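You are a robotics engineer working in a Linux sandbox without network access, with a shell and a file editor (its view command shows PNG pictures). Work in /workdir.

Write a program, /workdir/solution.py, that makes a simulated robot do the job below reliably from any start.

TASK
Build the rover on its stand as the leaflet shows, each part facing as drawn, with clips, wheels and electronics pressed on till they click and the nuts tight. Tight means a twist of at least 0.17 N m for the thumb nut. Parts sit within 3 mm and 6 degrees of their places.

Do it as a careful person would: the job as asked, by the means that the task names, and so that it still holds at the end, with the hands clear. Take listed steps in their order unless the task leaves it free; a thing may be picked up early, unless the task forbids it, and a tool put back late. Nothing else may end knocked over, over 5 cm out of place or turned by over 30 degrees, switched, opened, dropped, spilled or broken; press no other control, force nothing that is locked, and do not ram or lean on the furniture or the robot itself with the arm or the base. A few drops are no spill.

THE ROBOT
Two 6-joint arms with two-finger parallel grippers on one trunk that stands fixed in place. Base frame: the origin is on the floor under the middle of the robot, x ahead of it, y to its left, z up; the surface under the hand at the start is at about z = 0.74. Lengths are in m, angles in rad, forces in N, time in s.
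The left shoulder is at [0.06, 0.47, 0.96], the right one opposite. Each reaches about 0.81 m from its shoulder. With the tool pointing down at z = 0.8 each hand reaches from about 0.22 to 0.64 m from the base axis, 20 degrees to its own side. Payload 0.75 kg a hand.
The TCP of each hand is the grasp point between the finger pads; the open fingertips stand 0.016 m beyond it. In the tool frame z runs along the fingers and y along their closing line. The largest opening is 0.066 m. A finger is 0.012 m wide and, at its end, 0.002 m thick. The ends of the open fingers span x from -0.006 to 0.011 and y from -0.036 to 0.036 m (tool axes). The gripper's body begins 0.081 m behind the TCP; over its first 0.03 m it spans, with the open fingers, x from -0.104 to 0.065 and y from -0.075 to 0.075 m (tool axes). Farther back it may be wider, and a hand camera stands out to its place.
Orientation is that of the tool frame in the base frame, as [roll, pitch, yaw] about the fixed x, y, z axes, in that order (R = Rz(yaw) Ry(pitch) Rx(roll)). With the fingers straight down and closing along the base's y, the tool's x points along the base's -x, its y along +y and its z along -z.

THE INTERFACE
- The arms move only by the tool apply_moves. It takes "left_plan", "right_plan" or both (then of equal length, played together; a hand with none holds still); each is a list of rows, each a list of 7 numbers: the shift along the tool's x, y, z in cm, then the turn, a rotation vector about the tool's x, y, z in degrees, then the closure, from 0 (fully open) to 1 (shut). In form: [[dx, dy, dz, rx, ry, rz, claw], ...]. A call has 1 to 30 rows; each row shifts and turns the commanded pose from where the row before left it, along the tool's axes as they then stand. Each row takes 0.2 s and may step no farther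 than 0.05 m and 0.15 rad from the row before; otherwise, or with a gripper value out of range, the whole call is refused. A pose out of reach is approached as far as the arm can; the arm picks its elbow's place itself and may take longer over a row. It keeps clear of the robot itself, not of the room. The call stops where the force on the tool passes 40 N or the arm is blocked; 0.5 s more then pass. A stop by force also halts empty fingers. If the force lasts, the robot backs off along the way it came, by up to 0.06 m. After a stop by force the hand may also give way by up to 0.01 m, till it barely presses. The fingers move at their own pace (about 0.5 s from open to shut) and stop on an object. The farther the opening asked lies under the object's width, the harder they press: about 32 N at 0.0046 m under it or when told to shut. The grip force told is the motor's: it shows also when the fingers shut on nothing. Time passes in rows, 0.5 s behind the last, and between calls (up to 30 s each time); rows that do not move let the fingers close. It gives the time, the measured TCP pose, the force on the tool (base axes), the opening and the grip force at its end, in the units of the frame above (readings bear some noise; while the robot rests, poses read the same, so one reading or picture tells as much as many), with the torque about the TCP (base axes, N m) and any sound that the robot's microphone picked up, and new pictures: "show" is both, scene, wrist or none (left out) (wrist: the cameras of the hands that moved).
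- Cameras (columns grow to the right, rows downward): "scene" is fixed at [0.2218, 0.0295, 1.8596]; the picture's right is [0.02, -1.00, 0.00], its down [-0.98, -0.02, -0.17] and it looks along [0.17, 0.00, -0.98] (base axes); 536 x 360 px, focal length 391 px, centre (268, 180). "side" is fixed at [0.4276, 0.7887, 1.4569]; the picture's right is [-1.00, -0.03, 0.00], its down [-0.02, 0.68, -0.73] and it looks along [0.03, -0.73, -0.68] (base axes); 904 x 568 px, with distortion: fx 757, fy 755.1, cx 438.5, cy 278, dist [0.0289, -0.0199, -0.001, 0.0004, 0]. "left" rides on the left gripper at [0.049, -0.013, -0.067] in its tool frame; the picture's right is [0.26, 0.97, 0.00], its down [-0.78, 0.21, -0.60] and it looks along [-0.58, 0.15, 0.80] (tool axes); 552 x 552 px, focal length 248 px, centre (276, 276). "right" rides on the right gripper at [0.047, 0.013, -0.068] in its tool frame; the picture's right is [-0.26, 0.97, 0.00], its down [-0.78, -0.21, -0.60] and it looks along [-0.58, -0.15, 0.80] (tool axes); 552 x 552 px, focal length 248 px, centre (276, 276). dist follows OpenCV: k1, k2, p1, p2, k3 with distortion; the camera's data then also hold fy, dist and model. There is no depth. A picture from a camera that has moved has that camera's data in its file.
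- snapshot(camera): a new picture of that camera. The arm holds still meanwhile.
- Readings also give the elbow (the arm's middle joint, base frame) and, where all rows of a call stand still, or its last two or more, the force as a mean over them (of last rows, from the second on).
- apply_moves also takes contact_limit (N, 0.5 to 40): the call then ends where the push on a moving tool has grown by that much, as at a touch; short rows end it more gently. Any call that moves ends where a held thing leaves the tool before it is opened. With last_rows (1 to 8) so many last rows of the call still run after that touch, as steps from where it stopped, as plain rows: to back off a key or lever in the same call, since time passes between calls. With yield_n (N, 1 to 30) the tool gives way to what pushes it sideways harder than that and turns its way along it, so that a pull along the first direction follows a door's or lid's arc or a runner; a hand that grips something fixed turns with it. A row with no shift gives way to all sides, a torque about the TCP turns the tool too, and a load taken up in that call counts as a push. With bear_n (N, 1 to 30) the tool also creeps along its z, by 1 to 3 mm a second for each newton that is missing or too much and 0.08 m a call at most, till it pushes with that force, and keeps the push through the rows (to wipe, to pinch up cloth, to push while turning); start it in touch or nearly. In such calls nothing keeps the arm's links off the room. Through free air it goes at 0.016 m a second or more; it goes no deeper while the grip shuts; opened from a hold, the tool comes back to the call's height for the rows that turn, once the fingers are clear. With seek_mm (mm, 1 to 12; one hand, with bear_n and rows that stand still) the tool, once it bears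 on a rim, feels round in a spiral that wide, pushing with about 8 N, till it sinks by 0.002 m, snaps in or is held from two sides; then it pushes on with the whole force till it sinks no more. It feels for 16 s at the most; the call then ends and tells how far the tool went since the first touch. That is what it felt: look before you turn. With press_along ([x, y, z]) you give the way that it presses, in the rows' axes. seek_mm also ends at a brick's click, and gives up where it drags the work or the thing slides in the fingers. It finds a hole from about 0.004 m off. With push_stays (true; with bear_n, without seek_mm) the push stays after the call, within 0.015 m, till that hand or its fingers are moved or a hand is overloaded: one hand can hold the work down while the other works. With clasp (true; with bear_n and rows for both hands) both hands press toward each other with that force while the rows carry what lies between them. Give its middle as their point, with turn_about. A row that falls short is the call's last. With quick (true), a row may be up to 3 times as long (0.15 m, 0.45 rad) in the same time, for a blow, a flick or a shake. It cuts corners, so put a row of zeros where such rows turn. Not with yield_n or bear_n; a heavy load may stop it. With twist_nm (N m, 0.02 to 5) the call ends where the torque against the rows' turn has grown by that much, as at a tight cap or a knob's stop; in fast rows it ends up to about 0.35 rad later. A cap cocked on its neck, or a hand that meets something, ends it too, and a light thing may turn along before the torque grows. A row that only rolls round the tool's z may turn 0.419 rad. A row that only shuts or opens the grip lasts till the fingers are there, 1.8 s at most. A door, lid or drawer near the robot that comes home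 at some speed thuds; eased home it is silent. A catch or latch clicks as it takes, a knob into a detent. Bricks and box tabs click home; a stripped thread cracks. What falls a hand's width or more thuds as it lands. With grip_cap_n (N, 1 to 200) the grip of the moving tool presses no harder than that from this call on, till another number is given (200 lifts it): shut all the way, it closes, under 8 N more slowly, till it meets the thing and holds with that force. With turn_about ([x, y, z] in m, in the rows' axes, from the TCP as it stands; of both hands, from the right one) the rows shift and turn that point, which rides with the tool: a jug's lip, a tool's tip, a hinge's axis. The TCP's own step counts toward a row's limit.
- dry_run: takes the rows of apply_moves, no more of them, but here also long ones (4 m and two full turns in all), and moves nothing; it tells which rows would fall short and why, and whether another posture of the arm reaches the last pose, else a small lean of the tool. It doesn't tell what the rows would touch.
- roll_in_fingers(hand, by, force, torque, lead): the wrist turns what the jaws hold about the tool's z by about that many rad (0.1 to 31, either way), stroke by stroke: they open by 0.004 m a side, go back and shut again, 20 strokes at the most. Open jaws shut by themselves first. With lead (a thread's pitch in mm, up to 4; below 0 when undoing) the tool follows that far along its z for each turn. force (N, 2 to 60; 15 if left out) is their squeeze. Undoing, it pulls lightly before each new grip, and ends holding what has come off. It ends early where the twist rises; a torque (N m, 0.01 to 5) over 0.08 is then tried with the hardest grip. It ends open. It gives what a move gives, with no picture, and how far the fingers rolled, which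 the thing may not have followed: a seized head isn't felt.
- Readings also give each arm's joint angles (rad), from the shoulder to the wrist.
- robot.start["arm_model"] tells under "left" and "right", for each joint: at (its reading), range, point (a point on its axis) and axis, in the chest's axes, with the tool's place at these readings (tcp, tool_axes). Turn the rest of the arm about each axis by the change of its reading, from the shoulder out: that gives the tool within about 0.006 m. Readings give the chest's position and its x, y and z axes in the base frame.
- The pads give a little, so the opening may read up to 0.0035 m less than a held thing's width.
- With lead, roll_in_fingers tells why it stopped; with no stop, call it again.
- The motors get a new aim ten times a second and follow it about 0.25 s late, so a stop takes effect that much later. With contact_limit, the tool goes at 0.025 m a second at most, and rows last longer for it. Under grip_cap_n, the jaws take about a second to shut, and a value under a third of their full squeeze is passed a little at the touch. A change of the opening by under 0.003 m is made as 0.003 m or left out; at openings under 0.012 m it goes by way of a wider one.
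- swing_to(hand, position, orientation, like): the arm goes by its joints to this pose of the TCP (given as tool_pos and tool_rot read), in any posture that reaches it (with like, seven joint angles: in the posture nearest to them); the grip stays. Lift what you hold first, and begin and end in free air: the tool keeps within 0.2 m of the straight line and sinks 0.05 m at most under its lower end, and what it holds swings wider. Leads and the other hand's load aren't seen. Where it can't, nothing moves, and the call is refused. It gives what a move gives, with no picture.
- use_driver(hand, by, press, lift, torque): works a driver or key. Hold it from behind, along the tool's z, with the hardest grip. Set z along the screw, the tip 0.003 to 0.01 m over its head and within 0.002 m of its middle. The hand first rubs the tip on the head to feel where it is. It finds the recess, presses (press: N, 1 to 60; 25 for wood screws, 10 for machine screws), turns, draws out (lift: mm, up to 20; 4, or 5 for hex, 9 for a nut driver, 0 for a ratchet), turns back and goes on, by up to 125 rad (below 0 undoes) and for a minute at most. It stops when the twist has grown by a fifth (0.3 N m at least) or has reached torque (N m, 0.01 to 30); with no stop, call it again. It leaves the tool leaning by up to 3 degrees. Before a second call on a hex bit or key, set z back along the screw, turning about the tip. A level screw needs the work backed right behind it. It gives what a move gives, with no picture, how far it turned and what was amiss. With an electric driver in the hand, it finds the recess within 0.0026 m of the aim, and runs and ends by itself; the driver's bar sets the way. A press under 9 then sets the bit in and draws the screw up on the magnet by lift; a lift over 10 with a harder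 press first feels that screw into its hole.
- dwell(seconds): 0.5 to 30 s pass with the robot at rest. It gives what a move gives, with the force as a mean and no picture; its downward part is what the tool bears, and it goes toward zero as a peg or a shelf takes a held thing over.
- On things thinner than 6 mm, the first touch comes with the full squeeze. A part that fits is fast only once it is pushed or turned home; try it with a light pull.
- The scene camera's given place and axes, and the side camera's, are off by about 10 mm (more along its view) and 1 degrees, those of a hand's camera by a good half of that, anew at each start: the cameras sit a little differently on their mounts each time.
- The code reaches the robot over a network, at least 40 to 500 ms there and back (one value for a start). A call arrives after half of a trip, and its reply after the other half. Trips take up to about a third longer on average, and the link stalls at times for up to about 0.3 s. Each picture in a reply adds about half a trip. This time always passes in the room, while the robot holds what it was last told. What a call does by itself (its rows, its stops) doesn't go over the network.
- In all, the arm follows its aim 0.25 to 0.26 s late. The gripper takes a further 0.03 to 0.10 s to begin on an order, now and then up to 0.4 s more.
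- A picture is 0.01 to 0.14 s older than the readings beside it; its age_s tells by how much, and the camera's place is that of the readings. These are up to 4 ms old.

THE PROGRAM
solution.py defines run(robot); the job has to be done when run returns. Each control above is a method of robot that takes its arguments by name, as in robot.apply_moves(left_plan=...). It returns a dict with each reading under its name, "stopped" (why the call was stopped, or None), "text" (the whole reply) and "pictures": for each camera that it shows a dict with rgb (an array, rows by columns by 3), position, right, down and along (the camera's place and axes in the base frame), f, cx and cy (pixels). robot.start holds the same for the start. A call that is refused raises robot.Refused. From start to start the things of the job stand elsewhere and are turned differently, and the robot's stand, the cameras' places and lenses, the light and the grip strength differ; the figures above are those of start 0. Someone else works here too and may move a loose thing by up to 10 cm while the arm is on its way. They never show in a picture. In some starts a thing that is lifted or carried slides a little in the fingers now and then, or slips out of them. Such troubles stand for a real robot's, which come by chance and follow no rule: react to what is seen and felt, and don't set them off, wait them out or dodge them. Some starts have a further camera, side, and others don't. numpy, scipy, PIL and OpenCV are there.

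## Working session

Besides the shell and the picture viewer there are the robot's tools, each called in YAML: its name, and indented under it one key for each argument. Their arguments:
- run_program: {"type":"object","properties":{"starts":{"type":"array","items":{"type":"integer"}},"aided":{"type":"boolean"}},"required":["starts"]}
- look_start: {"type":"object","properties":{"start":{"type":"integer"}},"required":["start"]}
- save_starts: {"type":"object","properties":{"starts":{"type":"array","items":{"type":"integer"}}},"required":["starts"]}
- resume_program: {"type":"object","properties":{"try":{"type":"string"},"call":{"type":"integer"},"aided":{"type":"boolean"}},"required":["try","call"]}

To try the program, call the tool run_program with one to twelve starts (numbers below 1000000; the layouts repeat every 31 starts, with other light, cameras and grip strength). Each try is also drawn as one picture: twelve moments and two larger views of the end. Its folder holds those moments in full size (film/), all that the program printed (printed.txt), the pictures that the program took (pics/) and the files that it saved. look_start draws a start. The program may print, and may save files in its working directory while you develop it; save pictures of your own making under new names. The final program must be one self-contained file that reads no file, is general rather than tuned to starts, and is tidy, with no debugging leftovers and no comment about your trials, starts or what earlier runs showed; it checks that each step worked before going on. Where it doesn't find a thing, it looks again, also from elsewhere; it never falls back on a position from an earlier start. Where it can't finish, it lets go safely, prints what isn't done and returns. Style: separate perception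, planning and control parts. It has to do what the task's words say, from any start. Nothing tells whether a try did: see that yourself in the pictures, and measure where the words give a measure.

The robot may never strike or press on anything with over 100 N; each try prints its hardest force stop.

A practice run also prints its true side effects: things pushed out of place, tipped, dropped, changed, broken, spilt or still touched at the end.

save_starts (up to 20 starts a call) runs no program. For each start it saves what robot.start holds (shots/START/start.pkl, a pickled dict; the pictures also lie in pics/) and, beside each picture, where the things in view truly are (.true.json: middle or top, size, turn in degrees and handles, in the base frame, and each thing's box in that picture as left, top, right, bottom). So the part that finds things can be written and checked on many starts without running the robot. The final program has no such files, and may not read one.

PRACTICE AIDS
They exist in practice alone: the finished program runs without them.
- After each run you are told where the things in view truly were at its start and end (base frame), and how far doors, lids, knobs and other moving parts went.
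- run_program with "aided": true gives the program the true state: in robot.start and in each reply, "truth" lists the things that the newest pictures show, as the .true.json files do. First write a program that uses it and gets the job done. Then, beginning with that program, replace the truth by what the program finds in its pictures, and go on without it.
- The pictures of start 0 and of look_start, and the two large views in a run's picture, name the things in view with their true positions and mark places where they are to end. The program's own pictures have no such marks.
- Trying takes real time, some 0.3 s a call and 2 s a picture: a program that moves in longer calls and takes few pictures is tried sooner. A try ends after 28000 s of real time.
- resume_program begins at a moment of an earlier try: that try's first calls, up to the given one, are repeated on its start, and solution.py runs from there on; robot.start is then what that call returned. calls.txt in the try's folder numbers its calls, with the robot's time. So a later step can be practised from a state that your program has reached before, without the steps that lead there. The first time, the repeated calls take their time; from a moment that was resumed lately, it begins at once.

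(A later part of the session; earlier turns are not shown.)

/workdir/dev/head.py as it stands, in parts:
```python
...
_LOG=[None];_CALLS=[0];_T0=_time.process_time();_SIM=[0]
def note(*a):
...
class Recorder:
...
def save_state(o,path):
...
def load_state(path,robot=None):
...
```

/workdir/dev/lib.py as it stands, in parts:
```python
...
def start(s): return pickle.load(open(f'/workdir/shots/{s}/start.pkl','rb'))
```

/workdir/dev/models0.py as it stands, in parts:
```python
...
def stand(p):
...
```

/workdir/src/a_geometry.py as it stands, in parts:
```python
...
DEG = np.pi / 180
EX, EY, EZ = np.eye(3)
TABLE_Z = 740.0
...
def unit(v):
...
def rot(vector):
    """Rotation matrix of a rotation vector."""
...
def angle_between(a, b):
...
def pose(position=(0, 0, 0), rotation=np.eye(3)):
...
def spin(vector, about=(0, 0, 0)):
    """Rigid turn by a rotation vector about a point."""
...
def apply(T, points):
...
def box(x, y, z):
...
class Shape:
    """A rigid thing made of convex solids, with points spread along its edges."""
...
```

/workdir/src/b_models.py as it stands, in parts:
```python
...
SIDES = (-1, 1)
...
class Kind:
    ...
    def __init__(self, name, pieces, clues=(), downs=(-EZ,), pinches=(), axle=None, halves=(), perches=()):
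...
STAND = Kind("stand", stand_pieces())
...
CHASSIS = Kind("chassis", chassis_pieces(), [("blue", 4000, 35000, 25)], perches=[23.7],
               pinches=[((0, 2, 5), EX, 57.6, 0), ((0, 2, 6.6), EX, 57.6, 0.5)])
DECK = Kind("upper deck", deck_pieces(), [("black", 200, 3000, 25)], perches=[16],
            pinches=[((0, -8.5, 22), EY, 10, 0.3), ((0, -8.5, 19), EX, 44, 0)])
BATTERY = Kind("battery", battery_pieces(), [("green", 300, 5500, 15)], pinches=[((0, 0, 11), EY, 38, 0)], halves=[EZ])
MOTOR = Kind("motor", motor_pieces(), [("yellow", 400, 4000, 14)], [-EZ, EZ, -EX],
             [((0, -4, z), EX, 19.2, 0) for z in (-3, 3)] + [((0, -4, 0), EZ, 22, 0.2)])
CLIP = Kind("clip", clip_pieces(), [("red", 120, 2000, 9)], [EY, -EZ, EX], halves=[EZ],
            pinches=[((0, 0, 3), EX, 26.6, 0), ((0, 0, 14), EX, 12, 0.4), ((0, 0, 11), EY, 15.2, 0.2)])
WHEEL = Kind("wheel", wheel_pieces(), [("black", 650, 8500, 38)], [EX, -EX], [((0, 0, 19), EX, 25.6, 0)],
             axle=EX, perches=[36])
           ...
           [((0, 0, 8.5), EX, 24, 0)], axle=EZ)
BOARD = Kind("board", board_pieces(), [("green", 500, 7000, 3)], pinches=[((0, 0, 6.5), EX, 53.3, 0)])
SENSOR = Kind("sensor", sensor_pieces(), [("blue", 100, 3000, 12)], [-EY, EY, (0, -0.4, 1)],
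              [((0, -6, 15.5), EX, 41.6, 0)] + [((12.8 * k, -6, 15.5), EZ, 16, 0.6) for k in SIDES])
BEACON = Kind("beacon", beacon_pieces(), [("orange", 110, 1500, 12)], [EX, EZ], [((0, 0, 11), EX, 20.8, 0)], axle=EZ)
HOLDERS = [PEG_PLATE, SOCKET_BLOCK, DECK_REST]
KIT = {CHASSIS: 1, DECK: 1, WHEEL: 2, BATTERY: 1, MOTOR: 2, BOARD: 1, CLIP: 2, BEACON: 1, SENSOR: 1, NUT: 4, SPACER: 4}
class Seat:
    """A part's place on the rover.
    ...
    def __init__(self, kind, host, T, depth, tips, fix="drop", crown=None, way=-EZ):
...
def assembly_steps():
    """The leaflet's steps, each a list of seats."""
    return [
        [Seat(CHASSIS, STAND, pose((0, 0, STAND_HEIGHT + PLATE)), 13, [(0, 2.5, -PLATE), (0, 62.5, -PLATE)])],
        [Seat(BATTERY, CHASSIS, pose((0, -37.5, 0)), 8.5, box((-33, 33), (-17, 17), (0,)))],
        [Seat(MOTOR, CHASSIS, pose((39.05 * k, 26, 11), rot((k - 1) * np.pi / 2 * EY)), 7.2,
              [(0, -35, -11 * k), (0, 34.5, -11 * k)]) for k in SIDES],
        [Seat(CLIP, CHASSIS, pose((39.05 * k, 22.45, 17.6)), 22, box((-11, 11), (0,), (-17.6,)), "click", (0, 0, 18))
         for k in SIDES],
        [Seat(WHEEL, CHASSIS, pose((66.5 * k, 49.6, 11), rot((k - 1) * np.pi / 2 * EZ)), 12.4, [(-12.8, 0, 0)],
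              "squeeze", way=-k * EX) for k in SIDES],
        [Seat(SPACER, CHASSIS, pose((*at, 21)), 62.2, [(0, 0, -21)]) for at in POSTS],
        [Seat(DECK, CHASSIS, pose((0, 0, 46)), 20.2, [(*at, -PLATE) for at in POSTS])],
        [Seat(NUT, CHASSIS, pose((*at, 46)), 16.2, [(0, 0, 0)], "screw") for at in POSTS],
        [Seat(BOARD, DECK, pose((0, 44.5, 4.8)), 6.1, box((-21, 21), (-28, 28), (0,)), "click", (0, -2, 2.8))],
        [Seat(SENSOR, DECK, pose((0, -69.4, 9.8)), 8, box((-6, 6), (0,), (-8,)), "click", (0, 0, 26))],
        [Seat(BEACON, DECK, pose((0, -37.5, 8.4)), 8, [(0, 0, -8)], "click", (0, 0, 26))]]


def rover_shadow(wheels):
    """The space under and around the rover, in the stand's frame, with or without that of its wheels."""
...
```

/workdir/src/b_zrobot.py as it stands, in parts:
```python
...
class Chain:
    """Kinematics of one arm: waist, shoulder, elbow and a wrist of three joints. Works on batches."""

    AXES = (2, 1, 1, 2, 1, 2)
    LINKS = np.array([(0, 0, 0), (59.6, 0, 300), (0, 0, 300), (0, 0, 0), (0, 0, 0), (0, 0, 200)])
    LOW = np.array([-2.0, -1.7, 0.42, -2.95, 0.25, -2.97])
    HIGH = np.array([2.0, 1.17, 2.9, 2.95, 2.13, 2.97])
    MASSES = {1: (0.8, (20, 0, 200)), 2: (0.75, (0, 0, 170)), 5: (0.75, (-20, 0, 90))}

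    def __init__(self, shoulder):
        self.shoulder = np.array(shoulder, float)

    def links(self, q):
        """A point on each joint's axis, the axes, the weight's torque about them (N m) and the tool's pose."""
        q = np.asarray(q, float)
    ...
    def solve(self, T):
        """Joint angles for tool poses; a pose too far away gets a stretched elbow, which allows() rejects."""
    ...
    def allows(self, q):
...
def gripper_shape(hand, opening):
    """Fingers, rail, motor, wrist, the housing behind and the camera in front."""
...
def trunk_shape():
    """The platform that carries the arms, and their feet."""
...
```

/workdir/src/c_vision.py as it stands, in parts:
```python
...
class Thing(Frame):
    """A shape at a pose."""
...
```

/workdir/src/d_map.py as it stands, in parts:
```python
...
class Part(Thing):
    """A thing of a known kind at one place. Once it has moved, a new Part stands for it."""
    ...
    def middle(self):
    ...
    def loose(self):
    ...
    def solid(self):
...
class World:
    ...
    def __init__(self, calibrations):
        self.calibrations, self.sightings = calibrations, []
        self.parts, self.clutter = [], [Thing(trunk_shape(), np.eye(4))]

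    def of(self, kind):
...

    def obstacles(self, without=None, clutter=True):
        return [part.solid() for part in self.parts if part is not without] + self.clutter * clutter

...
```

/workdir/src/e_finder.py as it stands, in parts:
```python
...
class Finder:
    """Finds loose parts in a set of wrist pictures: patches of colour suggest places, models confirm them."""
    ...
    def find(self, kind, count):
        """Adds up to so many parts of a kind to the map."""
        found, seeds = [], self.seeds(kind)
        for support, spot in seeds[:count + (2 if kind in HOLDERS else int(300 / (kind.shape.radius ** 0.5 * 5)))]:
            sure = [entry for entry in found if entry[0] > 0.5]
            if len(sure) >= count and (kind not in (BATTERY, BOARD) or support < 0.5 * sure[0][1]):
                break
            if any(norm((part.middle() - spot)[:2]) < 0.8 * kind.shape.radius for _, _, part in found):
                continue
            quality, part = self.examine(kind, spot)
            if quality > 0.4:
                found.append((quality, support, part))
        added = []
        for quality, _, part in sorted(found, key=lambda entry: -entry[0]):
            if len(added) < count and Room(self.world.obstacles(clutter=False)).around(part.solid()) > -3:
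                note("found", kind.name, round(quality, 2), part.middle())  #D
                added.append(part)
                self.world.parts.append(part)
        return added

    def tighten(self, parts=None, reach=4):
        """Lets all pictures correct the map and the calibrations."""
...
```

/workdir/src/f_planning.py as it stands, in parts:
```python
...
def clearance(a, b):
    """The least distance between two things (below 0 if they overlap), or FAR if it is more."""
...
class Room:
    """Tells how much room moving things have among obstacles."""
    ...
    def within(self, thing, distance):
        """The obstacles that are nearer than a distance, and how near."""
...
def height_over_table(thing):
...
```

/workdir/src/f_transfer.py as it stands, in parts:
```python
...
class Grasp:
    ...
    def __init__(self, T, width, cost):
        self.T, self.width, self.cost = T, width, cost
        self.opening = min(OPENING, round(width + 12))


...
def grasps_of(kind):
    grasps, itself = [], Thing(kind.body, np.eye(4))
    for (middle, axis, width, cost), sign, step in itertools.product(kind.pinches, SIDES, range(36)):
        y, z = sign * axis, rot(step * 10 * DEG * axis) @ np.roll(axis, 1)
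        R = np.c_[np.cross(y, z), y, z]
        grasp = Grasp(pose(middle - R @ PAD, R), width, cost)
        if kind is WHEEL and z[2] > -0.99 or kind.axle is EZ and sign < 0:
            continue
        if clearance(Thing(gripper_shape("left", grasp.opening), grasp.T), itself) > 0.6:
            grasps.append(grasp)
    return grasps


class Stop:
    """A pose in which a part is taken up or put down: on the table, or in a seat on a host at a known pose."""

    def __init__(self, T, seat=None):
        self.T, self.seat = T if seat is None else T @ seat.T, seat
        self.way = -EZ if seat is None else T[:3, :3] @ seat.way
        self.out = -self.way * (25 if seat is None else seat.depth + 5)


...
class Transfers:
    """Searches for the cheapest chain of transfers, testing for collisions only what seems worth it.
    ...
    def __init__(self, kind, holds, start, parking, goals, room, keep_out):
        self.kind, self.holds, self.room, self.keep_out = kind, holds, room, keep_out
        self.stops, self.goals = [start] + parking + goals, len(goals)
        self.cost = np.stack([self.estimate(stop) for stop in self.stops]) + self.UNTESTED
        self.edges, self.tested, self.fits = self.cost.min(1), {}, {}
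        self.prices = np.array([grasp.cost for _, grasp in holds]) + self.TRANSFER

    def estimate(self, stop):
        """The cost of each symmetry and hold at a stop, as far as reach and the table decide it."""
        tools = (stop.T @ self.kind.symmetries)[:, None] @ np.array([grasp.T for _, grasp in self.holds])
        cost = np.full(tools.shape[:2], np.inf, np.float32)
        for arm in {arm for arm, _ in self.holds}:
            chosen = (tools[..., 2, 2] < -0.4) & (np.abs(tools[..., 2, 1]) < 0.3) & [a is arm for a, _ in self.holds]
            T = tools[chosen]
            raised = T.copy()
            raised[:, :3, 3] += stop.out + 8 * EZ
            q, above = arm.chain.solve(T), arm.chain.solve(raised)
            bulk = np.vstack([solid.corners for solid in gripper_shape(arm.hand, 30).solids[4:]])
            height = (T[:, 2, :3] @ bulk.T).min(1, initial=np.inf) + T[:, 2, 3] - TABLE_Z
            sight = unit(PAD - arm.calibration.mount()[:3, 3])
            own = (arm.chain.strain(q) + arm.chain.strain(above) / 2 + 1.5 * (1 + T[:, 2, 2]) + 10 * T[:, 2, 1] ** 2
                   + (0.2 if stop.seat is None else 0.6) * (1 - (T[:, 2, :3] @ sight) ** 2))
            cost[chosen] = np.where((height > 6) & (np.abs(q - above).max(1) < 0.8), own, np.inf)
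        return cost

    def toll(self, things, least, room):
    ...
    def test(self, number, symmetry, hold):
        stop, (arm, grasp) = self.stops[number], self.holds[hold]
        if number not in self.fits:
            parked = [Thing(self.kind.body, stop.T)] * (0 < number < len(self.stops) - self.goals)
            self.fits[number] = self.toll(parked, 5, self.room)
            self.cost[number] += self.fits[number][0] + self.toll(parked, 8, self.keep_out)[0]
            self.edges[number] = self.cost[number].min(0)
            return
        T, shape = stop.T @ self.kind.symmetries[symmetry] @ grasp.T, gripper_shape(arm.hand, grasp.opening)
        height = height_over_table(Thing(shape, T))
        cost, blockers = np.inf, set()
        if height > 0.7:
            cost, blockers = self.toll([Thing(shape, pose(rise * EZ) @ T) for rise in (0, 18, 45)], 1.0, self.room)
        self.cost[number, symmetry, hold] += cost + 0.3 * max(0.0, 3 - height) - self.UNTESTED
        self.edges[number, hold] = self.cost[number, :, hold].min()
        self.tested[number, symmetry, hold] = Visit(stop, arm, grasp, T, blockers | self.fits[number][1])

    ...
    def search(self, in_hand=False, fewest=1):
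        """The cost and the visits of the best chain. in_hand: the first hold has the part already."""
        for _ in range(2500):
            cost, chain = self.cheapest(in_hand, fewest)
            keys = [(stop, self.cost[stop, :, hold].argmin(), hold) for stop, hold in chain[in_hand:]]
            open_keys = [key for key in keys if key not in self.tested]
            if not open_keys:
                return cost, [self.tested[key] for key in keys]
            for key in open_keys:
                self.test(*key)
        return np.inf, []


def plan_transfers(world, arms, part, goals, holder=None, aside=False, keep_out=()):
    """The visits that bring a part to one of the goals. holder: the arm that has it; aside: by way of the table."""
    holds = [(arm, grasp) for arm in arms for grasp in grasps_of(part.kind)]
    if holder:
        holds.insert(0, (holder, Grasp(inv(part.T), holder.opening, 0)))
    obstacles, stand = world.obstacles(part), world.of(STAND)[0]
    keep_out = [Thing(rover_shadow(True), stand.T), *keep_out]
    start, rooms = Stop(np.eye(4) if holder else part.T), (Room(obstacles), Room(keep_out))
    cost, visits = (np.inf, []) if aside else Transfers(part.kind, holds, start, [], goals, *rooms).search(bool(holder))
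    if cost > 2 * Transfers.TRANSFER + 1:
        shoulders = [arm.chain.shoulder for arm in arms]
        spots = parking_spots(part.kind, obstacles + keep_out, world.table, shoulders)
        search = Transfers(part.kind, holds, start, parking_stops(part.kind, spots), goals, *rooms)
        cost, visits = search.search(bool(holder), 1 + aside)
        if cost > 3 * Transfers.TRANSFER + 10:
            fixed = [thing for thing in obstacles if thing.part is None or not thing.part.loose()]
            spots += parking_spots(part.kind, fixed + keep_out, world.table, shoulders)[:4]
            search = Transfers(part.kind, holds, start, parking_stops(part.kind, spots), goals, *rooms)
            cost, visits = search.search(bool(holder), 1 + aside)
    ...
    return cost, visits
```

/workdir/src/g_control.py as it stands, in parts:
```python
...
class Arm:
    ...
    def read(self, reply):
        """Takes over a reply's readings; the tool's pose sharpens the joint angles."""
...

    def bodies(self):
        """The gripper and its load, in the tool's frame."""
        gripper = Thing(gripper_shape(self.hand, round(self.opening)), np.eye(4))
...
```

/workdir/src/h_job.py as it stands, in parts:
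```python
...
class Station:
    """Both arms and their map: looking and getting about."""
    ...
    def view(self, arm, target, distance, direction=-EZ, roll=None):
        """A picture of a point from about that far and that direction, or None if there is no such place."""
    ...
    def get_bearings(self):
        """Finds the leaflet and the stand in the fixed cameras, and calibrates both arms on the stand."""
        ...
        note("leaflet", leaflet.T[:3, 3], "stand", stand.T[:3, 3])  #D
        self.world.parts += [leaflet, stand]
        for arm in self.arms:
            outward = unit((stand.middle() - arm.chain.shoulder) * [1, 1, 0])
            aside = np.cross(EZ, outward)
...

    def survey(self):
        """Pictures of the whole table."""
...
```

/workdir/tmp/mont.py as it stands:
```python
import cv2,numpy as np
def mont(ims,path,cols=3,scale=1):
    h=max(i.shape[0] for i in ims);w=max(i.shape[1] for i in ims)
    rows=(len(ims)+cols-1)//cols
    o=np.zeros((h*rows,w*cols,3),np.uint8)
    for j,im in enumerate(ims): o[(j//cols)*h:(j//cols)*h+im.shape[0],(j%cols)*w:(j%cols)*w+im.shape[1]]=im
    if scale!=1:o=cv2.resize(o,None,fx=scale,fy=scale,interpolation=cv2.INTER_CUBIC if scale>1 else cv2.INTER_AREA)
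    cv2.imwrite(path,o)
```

```bash
cd /workdir && python3 - <<'E'
def sub(f,a,b):
    s=open(f).read();assert a in s,(f,a);open(f,'w').write(s.replace(a,b))
sub('src/f_transfer.py','[Thing(self.kind.body, stop.T)] * (0 < number < len(self.stops) - self.goals)','[Thing(self.kind.body, stop.T)] if 0 < number < len(self.stops) - self.goals else []')
E
cat > dev/sub.py <<'E'
def sub(f,a,b):
    f='/workdir/src/'+f if '/' not in f else f
    s=open(f).read();assert a in s,(f,a);open(f,'w').write(s.replace(a,b))
E
export OMP_NUM_THREADS=1 OPENBLAS_NUM_THREADS=1; (timeout 500 python3 tmp/p1.py 23 0 1 2 6 8 > tmp/o1.txt 2>&1 & timeout 500 python3 tmp/p1.py 9 12 17 19 26 > tmp/o2.txt 2>&1; wait); cat tmp/o1.txt tmp/o2.txt
```

```text
===== 23
motor 7.0 1s |l w19 t0 |l w19 t0 [272. -67.] |r w19 t10 |r w19 t10
clip 11.8 2s |l w27 t0 |l w27 t0 [285.  35.] |l w27 t40 |l w27 t50 [240.  60.] |r w27 t10 |r w27 t10
clip inf 1s
spacer 5.9 0s |l w12 t50 |l w12 t50
sensor inf 1s
beacon inf 1s
===== 0
clip 11.0 1s |l w27 t0 |l w27 t0 [330. 125.] |l w27 t40 |l w27 t50 [330. 125.] |l w27 t10 |l w27 t10
clip 11.1 0s |l w27 t0 |l w27 t0 [330. 125.] |l w27 t40 |l w27 t50 [330. 125.] |l w27 t20 |l w27 t20
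wheel inf 0s
spacer 5.6 0s |l w12 t50 |l w12 t50
spacer inf 2s
upper deck 6.9 0s |r w10 t21 |r w10 t20 [355.  90.] |l w44 t10 |l w44 t10
thumb nut 7.5 0s |r w24 t10 |r w24 t10 [320.  50.] |l w24 t30 |l w24 t30
thumb nut 7.0 0s |r w24 t10 |r w24 t10 [320.  55.] |l w24 t20 |l w24 t20
thumb nut inf 0s
sensor inf 1s
beacon inf 0s
===== 1
chassis 11.7 0s |l w58 t20 |l w58 t13 [487. 112.] |l w58 t17 |l w58 t17 [354. -82.] |r w58 t3 |r w58 t10
battery 6.6 0s |l w38 t0 |l w38 t0 [330.  45.] |r w38 t0 |r w38 t0
clip 11.4 1s |r w27 t0 |r w27 t0 [ 340. -130.] |r w27 t40 |r w27 t50 [ 340. -130.] |r w27 t20 |r w27 t20
clip 11.2 0s |l w27 t0 |l w27 t0 [385. 170.] |l w27 t40 |l w27 t50 [340.  45.] |r w27 t10 |r w27 t10
wheel inf 0s
spacer 8.7 2s |l w12 t10 |l w12 t10 [375. 100.] |r w12 t50 |r w12 t50
spacer inf 1s
sensor inf 1s
beacon inf 0s
===== 2
chassis 21.7 0s |l w58 t10 |l w58 t3['motor'] [364.  -2.] |r w58 t13['motor'] |r w58 t20
battery 7.6 0s |l w38 t0 |l w38 t0 [335.  50.] |r w38 t10 |r w38 t10
clip 9.0 1s |l w27 t40 |l w27 t50 [380. 105.] |r w27 t40 |r w27 t40
clip 12.1 0s |r w27 t20 |r w27 t20 [ 340. -130.] |r w27 t40 |r w27 t50 [ 340. -130.] |r w27 t20 |r w27 t20
wheel inf 0s
spacer 6.0 0s |l w12 t40 |l w12 t40
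thumb nut inf 1s
board inf 1s
sensor inf 1s
beacon inf 0s
===== 6
clip 11.4 1s |l w27 t10 |l w27 t10 [295. 130.] |l w27 t40 |l w27 t50 [295. 130.] |l w27 t10 |l w27 t10
clip 13.6 1s |l w27 t30 |l w27 t30 [295. 115.] |l w27 t40 |l w27 t50 [295. 115.] |l w27 t10 |l w27 t10
wheel inf 0s
upper deck inf 0s
thumb nut 6.7 0s |r w24 t0 |r w24 t0 [280.  45.] |l w24 t10 |l w24 t10
thumb nut 5.5 0s |r w24 t40 |r w24 t40
sensor inf 1s
beacon inf 1s
===== 8
battery inf 0s
clip 12.0 2s |r w27 t10 |r w27 t10 [ 290. -150.] |l w27 t40 |l w27 t50 [240.  75.] |l w27 t10 |l w27 t10
clip inf 1s
thumb nut inf 1s
board 13.0 1s |l w53 t20 |l w53 t20 [260. 115.] |l w53 t10 |l w53 t10 [260. 115.] |l w53 t20 |l w53 t20
sensor inf 1s
beacon inf 1s
===== 9
battery inf 0s
clip 11.7 1s |l w27 t10 |l w27 t10 [455. 185.] |l w27 t40 |l w27 t50 [395. 115.] |l w27 t30 |l w27 t30
clip 13.9 1s |l w27 t40 |l w27 t40 [425. 150.] |l w27 t40 |l w27 t50 [340. -70.] |r w27 t30 |r w27 t30
wheel inf 0s
wheel inf 0s
upper deck 6.8 0s |r w44 t0 |r w44 t0 [ 515. -205.] |r w44 t30 |r w44 t30
thumb nut 5.5 0s |r w24 t40 |r w24 t40
board inf 0s
sensor inf 1s
beacon inf 0s
===== 12
clip 9.5 1s |l w27 t40 |l w27 t50 [280. 105.] |l w27 t10 |l w27 t10
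clip inf 1s
wheel inf 0s
upper deck 6.4 0s |r w44 t10 |r w44 t10 [305.  35.] |l w44 t10 |l w44 t10
board 7.6 0s |r w53 t0 |r w53 t0 [300.  45.] |l w53 t20 |l w53 t20
sensor inf 1s
beacon inf 1s
===== 17
chassis 20.9 0s |l w58 t0 |l w58 t7['battery'] [360.  -2.] |r w58 t3['battery'] |r w58 t10
clip 8.1 1s |r w27 t40 |r w27 t50 [ 340. -160.] |r w27 t20 |r w27 t20
clip 11.1 0s |l w27 t0 |l w27 t0 [405. 125.] |l w27 t40 |l w27 t50 [335.  65.] |r w27 t10 |r w27 t10
wheel inf 0s
wheel inf 0s
spacer 8.7 2s |l w12 t0 |l w12 t0 [370.  95.] |r w12 t50 |r w12 t50
thumb nut 5.5 0s |r w24 t40 |r w24 t40
sensor inf 1s
beacon inf 0s
===== 19
clip 11.5 1s |l w27 t0 |l w27 t0 [330.  65.] |l w27 t40 |l w27 t50 [285.  85.] |l w27 t20 |l w27 t20
clip 9.4 0s |l w27 t40 |l w27 t50 [330.  65.] |r w27 t20 |r w27 t20
spacer 5.5 0s |l w12 t50 |l w12 t50
board inf 1s
sensor inf 1s
beacon inf 1s
===== 26
chassis 8.4 0s |l w58 t0 |l w58 t7 [424.  93.] |r w58 t23 |r w58 t30
battery inf 0s
clip 8.1 1s |l w27 t40 |l w27 t50 [290. -40.] |r w27 t10 |r w27 t10
clip 11.1 0s |l w27 t0 |l w27 t0 [350.  75.] |l w27 t40 |l w27 t50 [290. -40.] |r w27 t10 |r w27 t10
wheel inf 0s
spacer 6.5 7s |l w12 t10 |l w12 t10 [295.   0.] |r w12 t10 |r w12 t10
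spacer 5.8 5s |l w12 t40 |l w12 t40
spacer inf 5s
sensor inf 1s
beacon inf 1s
```

```bash
cd /workdir && cat > tmp/p2.py <<'E'
exec(open('dev/lib.py').read())
import collections
s=sys.argv[1];K=globals()[sys.argv[2]]
st,pics=load_state(f'tmp/found{s}.pkl');W=st.world
for p in W.parts: p.seat=None;p.part=None
for p in W.clutter: p.part=None
W.table=np.vstack([apply(p.T,p.shape.corners) for p in W.parts])
hosts={STAND:W.of(STAND)[0].T};print('stand',hosts[STAND][:3,3])
def diag(stop,part,name):
    holds=[(a,g) for a in st.arms for g in grasps_of(K)];room=Room(W.obstacles(part))
    tr=Transfers(K,holds,stop,[],[stop],room,room);c=tr.cost[0];out=collections.defaultdict(collections.Counter)
    for y,h in zip(*np.nonzero(np.isfinite(c))):
        a,g=holds[h];T=stop.T@K.symmetries[y]@g.T;sh=gripper_shape(a.hand,g.opening)
        why={(o.part.kind.name if o.part else 'clutter') for r in (0,18,45) for o,d in room.within(Thing(sh,pose(r*EZ)@T),1)}
        if height_over_table(Thing(sh,T))<0.7: why.add('table')
        t=angle_between(T[:3,2],-EZ)/DEG*(-1 if T[2,0]>0 else 1)
        out[a.hand[0],round(g.width),int(round(t/5)*5)][','.join(sorted(w[:5] for w in why)) or 'OK']+=1
    print(name,stop.T[:3,3].round(),' '.join(f"{k[0]}w{k[1]}t{k[2]}:"+('OK%d'%v['OK'] if 'OK' in v else '/'.join(list(v)[:2])) for k,v in sorted(out.items())))
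for step in assembly_steps():
    for seat in step:
        ps=[p for p in W.of(seat.kind) if p.loose()]
        if not ps: continue
        if seat.kind is K: diag(Stop(ps[0].T),ps[0],'PICK');diag(Stop(hosts[seat.host],seat),ps[0],'SEAT')
        W.parts.remove(ps[0]);T=hosts[seat.host]@seat.T;W.parts.append(Part(seat.kind,T,seat));hosts[seat.kind]=T
E
for a in "0 BEACON" "0 SENSOR" "9 BATTERY" "9 BOARD" "6 DECK" "9 WHEEL"; do echo "== $a"; python3 tmp/p2.py $a; done
```

```text
== 0 BEACON
stand [527.54 102.48 739.65]
PICK [ 434. -172.  751.] rw21t-40:OK3 rw21t-35:OK1 rw21t-30:OK3 rw21t-25:OK1 rw21t-20:OK3 rw21t-15:OK2 rw21t-10:OK3 rw21t-5:OK1 rw21t5:OK1 rw21t10:OK3 rw21t15:OK2 rw21t20:OK3 rw21t25:OK1 rw21t30:OK3 rw21t35:OK1 rw21t40:OK3 rw21t45:socke rw21t50:OK1
SEAT [490. 102. 838.] lw21t-60:senso/upper lw21t-50:senso/upper lw21t-40:senso/upper lw21t-30:OK1 lw21t-20:OK3 lw21t-10:OK7 lw21t0:OK13 lw21t10:OK10 lw21t20:OK5 lw21t30:OK3 lw21t40:OK1 lw21t50:upper/senso,upper lw21t60:upper/senso,upper rw21t-60:senso/senso,upper rw21t-50:senso/senso,upper rw21t-40:senso rw21t40:senso rw21t50:senso/senso,upper rw21t60:senso/senso,upper
== 0 SENSOR
stand [527.54 102.48 739.65]
PICK [578.  -4. 753.] 
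SEAT [458. 102. 839.] lw42t-60:OK1 lw42t-50:OK1 lw42t-40:OK1 lw42t-30:OK1 lw42t-20:OK1 lw42t-10:OK2 lw42t0:OK2 lw42t10:OK2 lw42t20:OK2 lw42t30:OK1 lw42t40:OK1 lw42t50:OK1 lw42t60:OK1
== 9 BATTERY
stand [523.73  -3.01 739.41]
PICK [492. 436. 740.] lw38t-40:OK4 lw38t-30:OK4 lw38t-20:OK4 lw38t-10:OK4 lw38t0:OK4 lw38t10:OK4 lw38t20:OK4 lw38t30:OK4 lw38t40:OK4 lw38t50:OK2
SEAT [486.  -3. 783.] lw38t-60:chass lw38t-50:chass lw38t-40:chass lw38t-30:chass lw38t-20:chass lw38t20:chass lw38t30:chass lw38t40:chass lw38t50:chass lw38t60:chass rw38t-60:chass,upper rw38t-50:chass rw38t-40:chass rw38t-30:chass rw38t-20:chass rw38t20:chass rw38t30:chass rw38t40:chass rw38t50:chass rw38t60:chass
== 9 BOARD
stand [523.73  -3.01 739.41]
PICK [ 377. -237.  740.] rw53t-40:table rw53t-30:table rw53t-20:OK2 rw53t-10:OK2 rw53t0:OK2 rw53t10:OK2 rw53t20:OK2 rw53t30:table rw53t40:table
SEAT [568.  -3. 834.] lw53t-60:upper lw53t-50:OK1 lw53t50:thumb lw53t60:thumb,upper rw53t-60:upper rw53t-50:OK1 rw53t-40:OK1 rw53t50:OK1 rw53t60:upper
== 6 DECK
stand [482.72 100.32 739.78]
PICK [ 713. -261.  744.] 
SEAT [482. 100. 830.] lw10t-60:OK1 lw10t-50:OK1 lw10t-40:OK1 lw10t-30:OK1 lw10t-20:OK1 lw10t-10:OK2 lw10t0:OK2 lw10t10:OK2 lw10t20:OK1 lw10t30:OK1 lw10t40:OK1 lw10t50:OK1 lw10t60:OK1 lw44t-60:OK1 lw44t-50:OK1 lw44t-40:OK1 lw44t-30:OK1 lw44t-20:OK1 lw44t-10:OK2 lw44t0:OK2 lw44t10:OK2 lw44t20:OK1 lw44t30:OK1 lw44t40:OK1 lw44t50:OK1 lw44t60:OK1 rw10t-60:OK1 rw10t-50:OK1 rw10t50:OK1 rw10t60:OK1
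== 9 WHEEL
stand [523.73  -3.01 739.41]
PICK [ 370. -347.  776.] rw26t-45:OK1 rw26t-30:OK2 rw26t-15:OK2 rw26t0:OK2 rw26t15:OK2 rw26t30:OK2 rw26t45:OK2 rw26t60:OK1
SEAT [574.  63. 794.] lw26t-60:chass,clip,motor lw26t-45:clip,motor lw26t-30:clip,motor lw26t30:clip,motor lw26t45:chass,clip,motor lw26t60:chass,clip,motor
PICK [393. 342. 776.] lw26t-45:OK2 lw26t-30:OK1 lw26t-15:OK1 lw26t0:OK1 lw26t15:OK1
SEAT [573. -70. 794.] rw26t-60:chass,clip,motor rw26t-45:clip,motor rw26t-30:clip,motor rw26t30:clip,motor rw26t45:chass,clip,motor rw26t60:chass,clip,motor
```

```bash
cd /workdir && python3 - <<'E'
exec(open('dev/lib.py').read())
m=start(0)['arm_model']['left']
print([(j['at'],j['range']) for j in (m['joints'] if 'joints' in m else m.values()) if isinstance(j,dict)])
for s in (0,1,2,6,8,9,12,17,19,23,26):
    st,pics=load_state(f'tmp/found{s}.pkl')
    print(s,*[np.r_[a.calibration.values[:6]/DEG,a.calibration.values[7:11]*1000].round(1) for a in st.arms])
# farthest parts in all layouts
S=pickle.load(open('dev/stands.pkl','rb'))
for s in range(31):
    o=[]
    for t in truth(s):
        c=np.array(t['centre'])*1000;d=min(np.hypot(c[0]-60,abs(c[1])-470),9999)
        if d>600:o.append(f"{t['name'].split()[-1]} {c[0]:.0f},{c[1]:.0f} d{d:.0f}")
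    print(s,np.array(S[s][-1] if not hasattr(S[s],'shape') else S[s])[:2,3].round(),o)
E
```

```text
[]
0 [ 1.  -0.3 -0.1 -2.  -0.6 -2.8  0.3  1.8  5.9  1.9] [-0.9 -0.2  0.   3.2 -1.5  1.8 -0.2  0.5  6.1  0.5]
1 [-0.1  0.3 -0.   1.1 -1.1 -1.6 -0.6 -0.7 -2.9 -1.6] [ 0.7  0.7 -0.5 -1.4 -1.9 -0.3 -0.5 -0.2 -1.9 -5. ]
2 [ 1.1 -0.4  0.2 -2.8 -1.1  0.4  0.4  0.5  7.6 -2.8] [-0.7 -0.  -0.4  2.  -0.8 -0.1  0.1  0.9 -1.4 -2.5]
6 [ 1.   0.1 -0.2 -2.2 -1.6  2.2 -0.3  0.3 -1.3 -0.9] [ 0.3  0.3 -0.4 -0.4 -2.3  1.7 -0.2  0.4 -2.9 -3.1]
8 [ 0.3 -0.1 -0.2 -1.   0.2 -1.2  0.2  0.6  5.6  2.2] [-0.4 -0.   0.2  0.9  0.4 -2.2 -0.1 -0.5 -2.2 -0.8]
9 [-0.   0.1 -0.4 -1.1 -0.3  1.2 -0.2  1.1  4.3  1.6] [-2.   0.2 -0.8  4.3  2.9  2.5  0.1  0.8 -0.1  1.5]
12 [-2.1  0.2  0.   5.9 -1.  -0.5  0.2 -1.2  2.  -1.9] [-0.6 -0.   0.1  2.1 -0.7 -2.2 -0.1 -0.8 -0.5  1.5]
17 [-0.6  0.1 -0.1  2.7  1.6  1.4 -0.   0.7  4.2  1.9] [ 0.5  0.2  0.2 -0.6  0.6 -0.4 -0.3 -1.3 -3.7 -1.2]
19 [-0.5 -0.2  0.   2.1 -0.6 -0.7  0.4  1.5  3.5 -3.4] [-0.5 -0.2  0.3  2.1 -1.2  1.9 -0.1 -0.3 -2.3  0.4]
23 [-0.3  0.3 -0.2  0.7 -0.9  3.  -0.3  0.4 -1.3 -1.6] [ 0.5  0.4 -0.5 -1.4 -0.5  5.  -0.1  0.1 -1.9 -0. ]
26 [-0.2 -0.1  0.  -0.1 -1.   2.   0.3  0.6  7.6 -1. ] [-1.4 -0.1 -0.2  3.1  0.9  0.6  0.1  1.4 -2.1 -0.6]
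0 [514.  99.] ['deck 668,-330 d624', 'spacer 636,149 d659', 'nut 653,106 d696']
1 [ 516. -111.] ['chassis 559,73 d638', 'deck 684,-525 d626', 'spacer 630,-115 d672']
2 [530. -61.] ['clip 514,29 d633', 'nut 558,-125 d606', 'nut 709,-429 d650']
3 [495.  -7.] ['spacer 593,32 d690', 'spacer 526,67 d616']
4 [448. -31.] ['nut 667,-387 d613']
5 [466.   4.] ['spacer 659,302 d622', 'nut 587,-100 d644']
6 [467.  98.] ['deck 703,-262 d676', 'spacer 628,127 d664', 'nut 633,-98 d683']
7 [490.  23.] ['spacer 602,74 d671', 'spacer 646,321 d605', 'clip 613,-30 d707', 'nut 610,33 d702', 'nut 579,-117 d628']
8 [436.   5.] ['clip 561,-125 d608', 'nut 540,-21 d657']
9 [514.   2.] ['chassis 591,179 d606', 'spacer 644,277 d615', 'nut 753,-360 d702', 'nut 638,-302 d602']
10 [427. -60.] []
11 [430. -63.] ['nut 556,-114 d611']
12 [497.  39.] ['deck 642,-305 d605', 'nut 639,-183 d646']
13 [413. -70.] []
14 [427. -49.] ['battery 549,-57 d640', 'clip 571,77 d645']
15 [429.  86.] ['spacer 519,-2 d656', 'nut 596,-87 d659']
16 [434. 104.] ['spacer 544,77 d623']
17 [ 523. -114.] ['spacer 657,154 d675', 'nut 760,-487 d700']
18 [405.  68.] ['clip 539,-18 d659', 'nut 674,-334 d629']
19 [494.  -0.] []
20 [408.  60.] ['spacer 527,41 d634', 'clip 546,109 d605', 'nut 602,-210 d601']
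21 [478. 109.] ['deck 582,-50 d670', 'spacer 662,384 d608', 'spacer 716,359 d665', 'nut 678,-246 d657']
22 [437. -51.] ['nut 649,-295 d614']
23 [402. -55.] ['spacer 547,78 d625']
24 [531.  90.] ['deck 566,-63 d649', 'spacer 664,303 d627', 'spacer 662,145 d684']
25 [423. 108.] ['spacer 576,160 d602', 'nut 537,-10 d663']
26 [ 470. -104.] []
27 [428.  57.] ['nut 516,-21 d640', 'nut 538,-86 d613', 'nut 556,22 d668']
28 [499.   5.] ['deck 706,-313 d665', 'spacer 598,55 d679', 'spacer 603,121 d645']
29 [497.  14.] ['clip 593,-24 d695', 'nut 567,-106 d624']
30 [474.  92.] ['deck 577,-69 d654', 'spacer 666,385 d612', 'clip 619,62 d692', 'nut 656,-274 d627']
```

```bash
cd /workdir && python3 - <<'E'
exec(open('dev/lib.py').read())
m=start(0)['arm_model']['left']
print(m if len(str(m))<1500 else {k:(v if k in('range','at') else '') for k,v in m.items()})
ch=Chain((0,0,960))
for hi,lo in((1.17,.42),(1.22,.42),(1.25,.36)):
  ch.HIGH=ch.HIGH.copy();ch.LOW=ch.LOW.copy();ch.HIGH[1]=hi;ch.LOW[2]=lo
  for z in (748,775,805,840):
    o=[]
    for t in (0,10,20,30,40,50):
        R=rot((180-t)*DEG*EY);r=np.arange(400,800);T=np.array([pose(np.array([x,0,z])-R@PAD,R) for x in r]);ok=ch.allows(ch.solve(T));o.append(int(r[ok].max()) if ok.any() else 0)
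    print(hi,z,o)
E
```

```text
{'at': [0.70651, 0.11729, 0.00017, 1.40534, 0.00209, 1.63555, 0.7025], 'range': [[-3.05433, 3.05433], [-1.81514, 1.22173], [0.0, 0.0], [0.03491, 3.10669], [-3.05433, 3.05433], [-1.8326, 2.19911], [-3.05433, 3.05433]], 'point': [[0.06, 0.47, -0.048], [0.06, 0.47, 0.0], [0.06, 0.47, 0.0], [0.1317, 0.4088, 0.291], [0.2836, 0.2792, 0.3006], [0.3596, 0.2143, 0.3054], [0.3582, 0.2153, 0.2007]], 'axis': [[0.0, 0.0, -1.0], [0.6491, 0.7607, 0.0], [0.0, 0.0, 0.0], [0.6491, 0.7607, 0.0], [-0.7598, 0.6484, -0.0482], [0.6492, 0.7606, -0.0022], [0.014, -0.0091, 0.9999]], 'slides': [False, False, False, False, False, False, False], 'tcp': [0.3569, 0.2161, 0.1057], 'tool_axes': [[-0.9999, 0.0033, 0.0132], [0.0034, 1.0, 0.0091], [-0.0132, 0.0091, -0.9999]]}
1.17 748 [589, 626, 659, 689, 712, 0]
1.17 775 [594, 630, 665, 696, 721, 739]
1.17 805 [596, 633, 668, 701, 728, 749]
1.17 840 [592, 629, 666, 701, 732, 756]
1.22 748 [595, 631, 666, 696, 720, 737]
1.22 775 [598, 635, 670, 701, 728, 747]
1.22 805 [596, 633, 670, 704, 733, 755]
1.22 840 [592, 629, 666, 701, 734, 761]
1.25 748 [598, 634, 669, 699, 724, 742]
1.25 775 [600, 637, 672, 704, 731, 751]
1.25 805 [598, 635, 671, 706, 736, 758]
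1.25 840 [593, 631, 668, 703, 736, 763]
```

```bash
cd /workdir && python3 - <<'E'
exec(open('dev/sub.py').read())
sub('b_zrobot.py','[2.0, 1.17,','[2.0, 1.205,')
sub('b_zrobot.py','LOW = np.array([-2.0, -1.7, 0.42,','LOW = np.array([-2.0, -1.7, 0.4,')
sub('b_models.py','pinches=[((0, 0, 11), EY, 38, 0)], halves=[EZ])','halves=[EZ],\n               pinches=[((0, 0, 11), EY, 38, 0)] + [((x, 0, 15), EY, 38, 0.03 * abs(x)) for x in (-20, -10, 10, 20)])')
sub('b_models.py','[((0, 0, 19), EX, 25.6, 0)]','[((0, 0, 20), EX, 25.6, 0), ((0, 0, 26), EX, 25.6, 0.2)]')
sub('b_models.py','pinches=[((0, 0, 6.5), EX, 53.3, 0)])','\n             pinches=[((0, 0, 7), EX, 53.3, 0), ((0, 0, 8.6), EX, 53.3, 0.3)] + [((0, 14 * k, 8.3), EX, 53.3, 0.7) for k in SIDES])')
sub('b_models.py','3)], \n','3)],\n')
sub('b_models.py','''        [Seat(SENSOR, DECK, pose((0, -69.4, 9.8)), 8, box((-6, 6), (0,), (-8,)), "click", (0, 0, 26))],
        [Seat(BEACON, DECK, pose((0, -37.5, 8.4)), 8, [(0, 0, -8)], "click", (0, 0, 26))]]''','''        [Seat(BEACON, DECK, pose((0, -37.5, 8.4)), 8, [(0, 0, -8)], "click", (0, 0, 26))],
        [Seat(SENSOR, DECK, pose((0, -69.4, 9.8)), 8, box((-6, 6), (0,), (-8,)), "click", (0, 0, 26))]]''')
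sub('f_transfer.py','round(width + 12)','round(width + 11)')
sub('f_transfer.py','''range(36)):
        y, z = sign * axis, rot(step * 10 * DEG * axis)''','''range(72)):
        y, z = sign * axis, rot(step * 5 * DEG * axis)''')
sub('f_transfer.py','kind is WHEEL and z[2] > -0.99','kind is WHEEL and z[2] > -0.6')
sub('f_transfer.py','''    def __init__(self, T, seat=None):
        self.T, self.seat = T if seat is None else T @ seat.T, seat
        self.way = -EZ if seat is None else T[:3, :3] @ seat.way
        self.out = -self.way * (25 if seat is None else seat.depth + 5)
''','''    def __init__(self, T, seat=None, twists=(0,)):
        self.T, self.seat, self.twists = T if seat is None else T @ seat.T, seat, twists
        self.way = -EZ if seat is None else T[:3, :3] @ seat.way
        self.out = -self.way * (25 if seat is None else seat.depth + 5)

    def poses(self, kind):
        """The part's poses that will do here, and their costs. Closing fingers may twist a loose part a little."""
        T = pose(-self.way * 3) @ self.T if self.seat and self.seat.fix == "squeeze" else self.T
        poses = [spin(angle * EZ, apply(T, kind.shape.centre)) @ T @ kind.symmetries for angle in self.twists]
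        return np.vstack(poses), np.repeat(np.abs(self.twists) * 15, len(kind.symmetries))
''')
sub('f_transfer.py','''        self.cost = np.stack([self.estimate(stop) for stop in self.stops]) + self.UNTESTED
        self.edges, self.tested, self.fits = self.cost.min(1), {}, {}''','''        self.grips = np.array([grasp.T for _, grasp in holds])
        self.cost = [self.estimate(stop) + self.UNTESTED for stop in self.stops]
        self.edges, self.tested, self.fits = np.array([cost.min(0) for cost in self.cost]), {}, {}''')
sub('f_transfer.py','''        tools = (stop.T @ self.kind.symmetries)[:, None] @ np.array([grasp.T for _, grasp in self.holds])
''','''        poses, extra = stop.poses(self.kind)
        tools = poses[:, None] @ self.grips
''')
sub('f_transfer.py','''own, np.inf)
        return cost
''','''own, np.inf)
        return cost + extra[:, None]
''')
sub('f_transfer.py','stop.T @ self.kind.symmetries[symmetry] @ grasp.T','stop.poses(self.kind)[0][symmetry] @ grasp.T')
sub('f_transfer.py','self.cost[number, symmetry, hold] +=','self.cost[number][symmetry, hold] +=')
sub('f_transfer.py','self.cost[number, :, hold].min()','self.cost[number][:, hold].min()')
sub('f_transfer.py','self.cost[stop, :, hold].argmin()','self.cost[stop][:, hold].argmin()')
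sub('f_transfer.py','''    start, rooms = Stop(np.eye(4) if holder else part.T), (Room(obstacles), Room(keep_out))
''','''    start = Stop(np.eye(4) if holder else part.T, None, (0,) if part.kind.axle is not None else np.arange(-2, 3) * 7 * DEG)
    rooms = Room(obstacles), Room(keep_out)
''')
sub('d_map.py','''        self.parts, self.clutter = [], [Thing(trunk_shape(), np.eye(4))]
''','''        self.parts, self.clutter, self.table = [], [Thing(trunk_shape(), np.eye(4))], np.zeros((0, 3))
''')
sub('d_map.py','''    def obstacles(self''','''    def add(self, part):
        """Enters a part that was found; the table reaches at least that far, and what it is perched on stays."""
        self.parts.append(part)
        self.table = np.vstack([self.table, part.middle()])
        prop = {CHASSIS: ((-45, 45), (-55, 75)), WHEEL: ((-21, 21), (-30, 30)), DECK: ((-45, 45), (-55, 55))}.get(part.kind)
        lowest = apply(part.T, part.shape.corners)[:, 2].min() - TABLE_Z
        if prop and part.T[2, 3] - TABLE_Z > {CHASSIS: 20, WHEEL: 34, DECK: 8}[part.kind] and lowest < 25:
            height = 18 if part.kind is CHASSIS else 11
            heading = rot(np.arctan2(part.T[1, 0], part.T[0, 0]) * EZ)
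            self.clutter.append(Thing(Shape([(box(*prop, (0, height)), "wood")], 8), pose((*part.T[:2, 3], TABLE_Z), heading)))

    def remove(self, part):
        self.parts.remove(part)

    def obstacles(self''')
sub('e_finder.py','''                self.world.parts.append(part)''','''                self.world.add(part)''')
sub('h_job.py','''        self.world.parts += [leaflet, stand]
''','''        self.world.parts += [leaflet, stand]
        self.world.table = np.vstack([stand.middle(), apply(leaflet.T, [(0, -200, 0), (0, 200, 0)])])
''')
s=open('src/h_job.py').read()
s=s[:s.index('    def survey(self)')]+'''    def survey(self, round_number):
        """Pictures of the whole table; later rounds look from nearer and from other sides."""
        xs, ys, distance = ((290, 450, 600, 720), (70, 270, 470), 290)
        if round_number:
            xs, ys, distance = ((270, 400, 530, 660), (30 + 40 * round_number, 220, 380, 540), 215)
        pictures = []
        for arm in self.arms[::-1]:
            side = np.sign(arm.chain.shoulder[1])
            for row, y in enumerate(ys):
                for x in xs[::(-1) ** row]:
                    direction = unit([0.35 * bool(round_number), (0, 0.35, -0.35)[round_number] * side, -1])
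                    pictures.append(self.view(arm, np.array([x, y * side, TABLE_Z]), distance, direction))
        return [picture for picture in pictures if picture]

    def missing(self):
        """How many parts of each kind are not on the map."""
        counts = {kind: count - len(self.world.of(kind)) - sum(arm.holds(kind) for arm in self.arms)
                  for kind, count in KIT.items()}
        return {kind: count for kind, count in counts.items() if count > 0}

    def take_stock(self):
        """Looks over the table till all parts are on the map."""
        for round_number in range(3):
            finder = Finder(self.world, self.survey(round_number))
            finder.tighten(reach=6)
            wanted = list(self.missing().items())
            wanted[2:2] = [(kind, 1) for kind in HOLDERS if not self.world.of(kind)]
            for kind, count in wanted:
                if finder.find(kind, count) and kind in (CHASSIS, DECK, MOTOR):
                    finder.tighten()
            finder.tighten()
            if not self.missing():
                return
'''
open('src/h_job.py','w').write(s)
sub('g_control.py','''    def bodies(self):''','''    def holds(self, kind):
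        return self.held is not None and self.held.kind is kind

    def bodies(self):''')
s=open('tmp/p1.py').read()
s=s.replace("    hosts={STAND:W.of(STAND)[0].T}\n","""    hosts={STAND:W.of(STAND)[0].T}
    real=list(W.parts);aside=[p for p in W.parts if p.loose() and clearance(p.solid(),Thing(rover_shadow(p.kind not in (CHASSIS,BATTERY,MOTOR,CLIP)),hosts[STAND]))<10 and p.kind is not CHASSIS]
    print('aside',[p.kind.name for p in aside])
    for p in aside:
        seats=[x for stp in assembly_steps() for x in stp if x.kind is p.kind];lg=_LOG[0];_LOG[0]=open('/dev/null','w')
        H={STAND:hosts[STAND],CHASSIS:pose((0,0,44))@hosts[STAND],DECK:pose((0,0,90))@hosts[STAND]}
        cost,vs=plan_transfers(W,st.arms,p,[Stop(H[x.host],x) for x in seats],aside=True);_LOG[0]=lg
        if vs: p.T=vs[1].stop.T
        if cost>9: print('  aside',p.kind.name,cost,[b.kind.name for v in vs for b in v.blockers])
""")
open('tmp/p1.py','w').write(s)
E
cat > dev/t_survey.py <<'E'
def run(robot):
    _LOG[0]=open('log.txt','w');robot=Recorder(robot)
    try:
        st=Station(robot);st.get_bearings();st.take_stock()
        save_state(st,'stock.pkl');note('done');print(_CALLS[0],[k.name for k in st.missing()])
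    except Exception: note(_tb.format_exc());print('FAILED')
E
export OMP_NUM_THREADS=1 OPENBLAS_NUM_THREADS=1; (timeout 500 python3 tmp/p1.py 23 0 1 2 6 8 > tmp/o1.txt 2>&1 & timeout 500 python3 tmp/p1.py 9 12 17 19 26 > tmp/o2.txt 2>&1; wait); cat tmp/o1.txt tmp/o2.txt | grep -vE "^[a-z ]+ [5-9]\.[0-9] [0-4]s"
```

```text
===== 23
aside ['upper deck']
clip inf 3s
sensor inf 1s
===== 0
aside ['battery', 'sensor']
  aside sensor inf []
wheel inf 0s
spacer inf 3s
thumb nut inf 0s
sensor inf 1s
===== 1
aside ['motor', 'beacon', 'sensor']
  aside sensor inf []
chassis 13.2 0s |l w58 t20 |l w58 t13 [471. 112.] |r w58 t37 |r w58 t37 [ 596. -423.] |r w58 t3 |r w58 t10
wheel inf 0s
spacer inf 3s
sensor inf 1s
===== 2
aside ['upper deck', 'clip', 'thumb nut']
  aside upper deck 20.581112056970596 ['sensor', 'sensor']
  aside clip 9.362352232593071 []
chassis 37.0 0s |l w58 t10 |l w58 t3['motor', 'thumb nut'] [366.   2.] |r w58 t8['motor', 'thumb nut'] |r w58 t15
sensor inf 1s
===== 6
aside ['motor', 'clip', 'beacon']
sensor inf 1s
===== 8
aside ['battery']
clip inf 3s
thumb nut inf 1s
board inf 11s
sensor inf 1s
===== 9
aside ['upper deck']
clip 10.7 1s |l w27 t40 |l w27 t40 [395. 115.] |r w27 t45 |r w27 t45
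sensor inf 1s
===== 12
aside ['clip']
sensor inf 1s
===== 17
aside ['upper deck', 'thumb nut', 'spacer']
chassis 24.7 0s |l w58 t15 |l w58 t8['battery'] [393.  68.] |r w58 t13['battery'] |r w58 t20
wheel inf 0s
sensor inf 1s
===== 19
aside ['upper deck']
sensor inf 1s
===== 26
aside ['battery', 'clip', 'sensor', 'spacer']
  aside sensor inf []
  aside spacer inf []
spacer 6.5 12s |l w12 t5 |l w12 t5 [295.   0.] |r w12 t10 |r w12 t10
spacer 5.6 10s |l w12 t40 |l w12 t40
spacer inf 12s
sensor inf 1s
```

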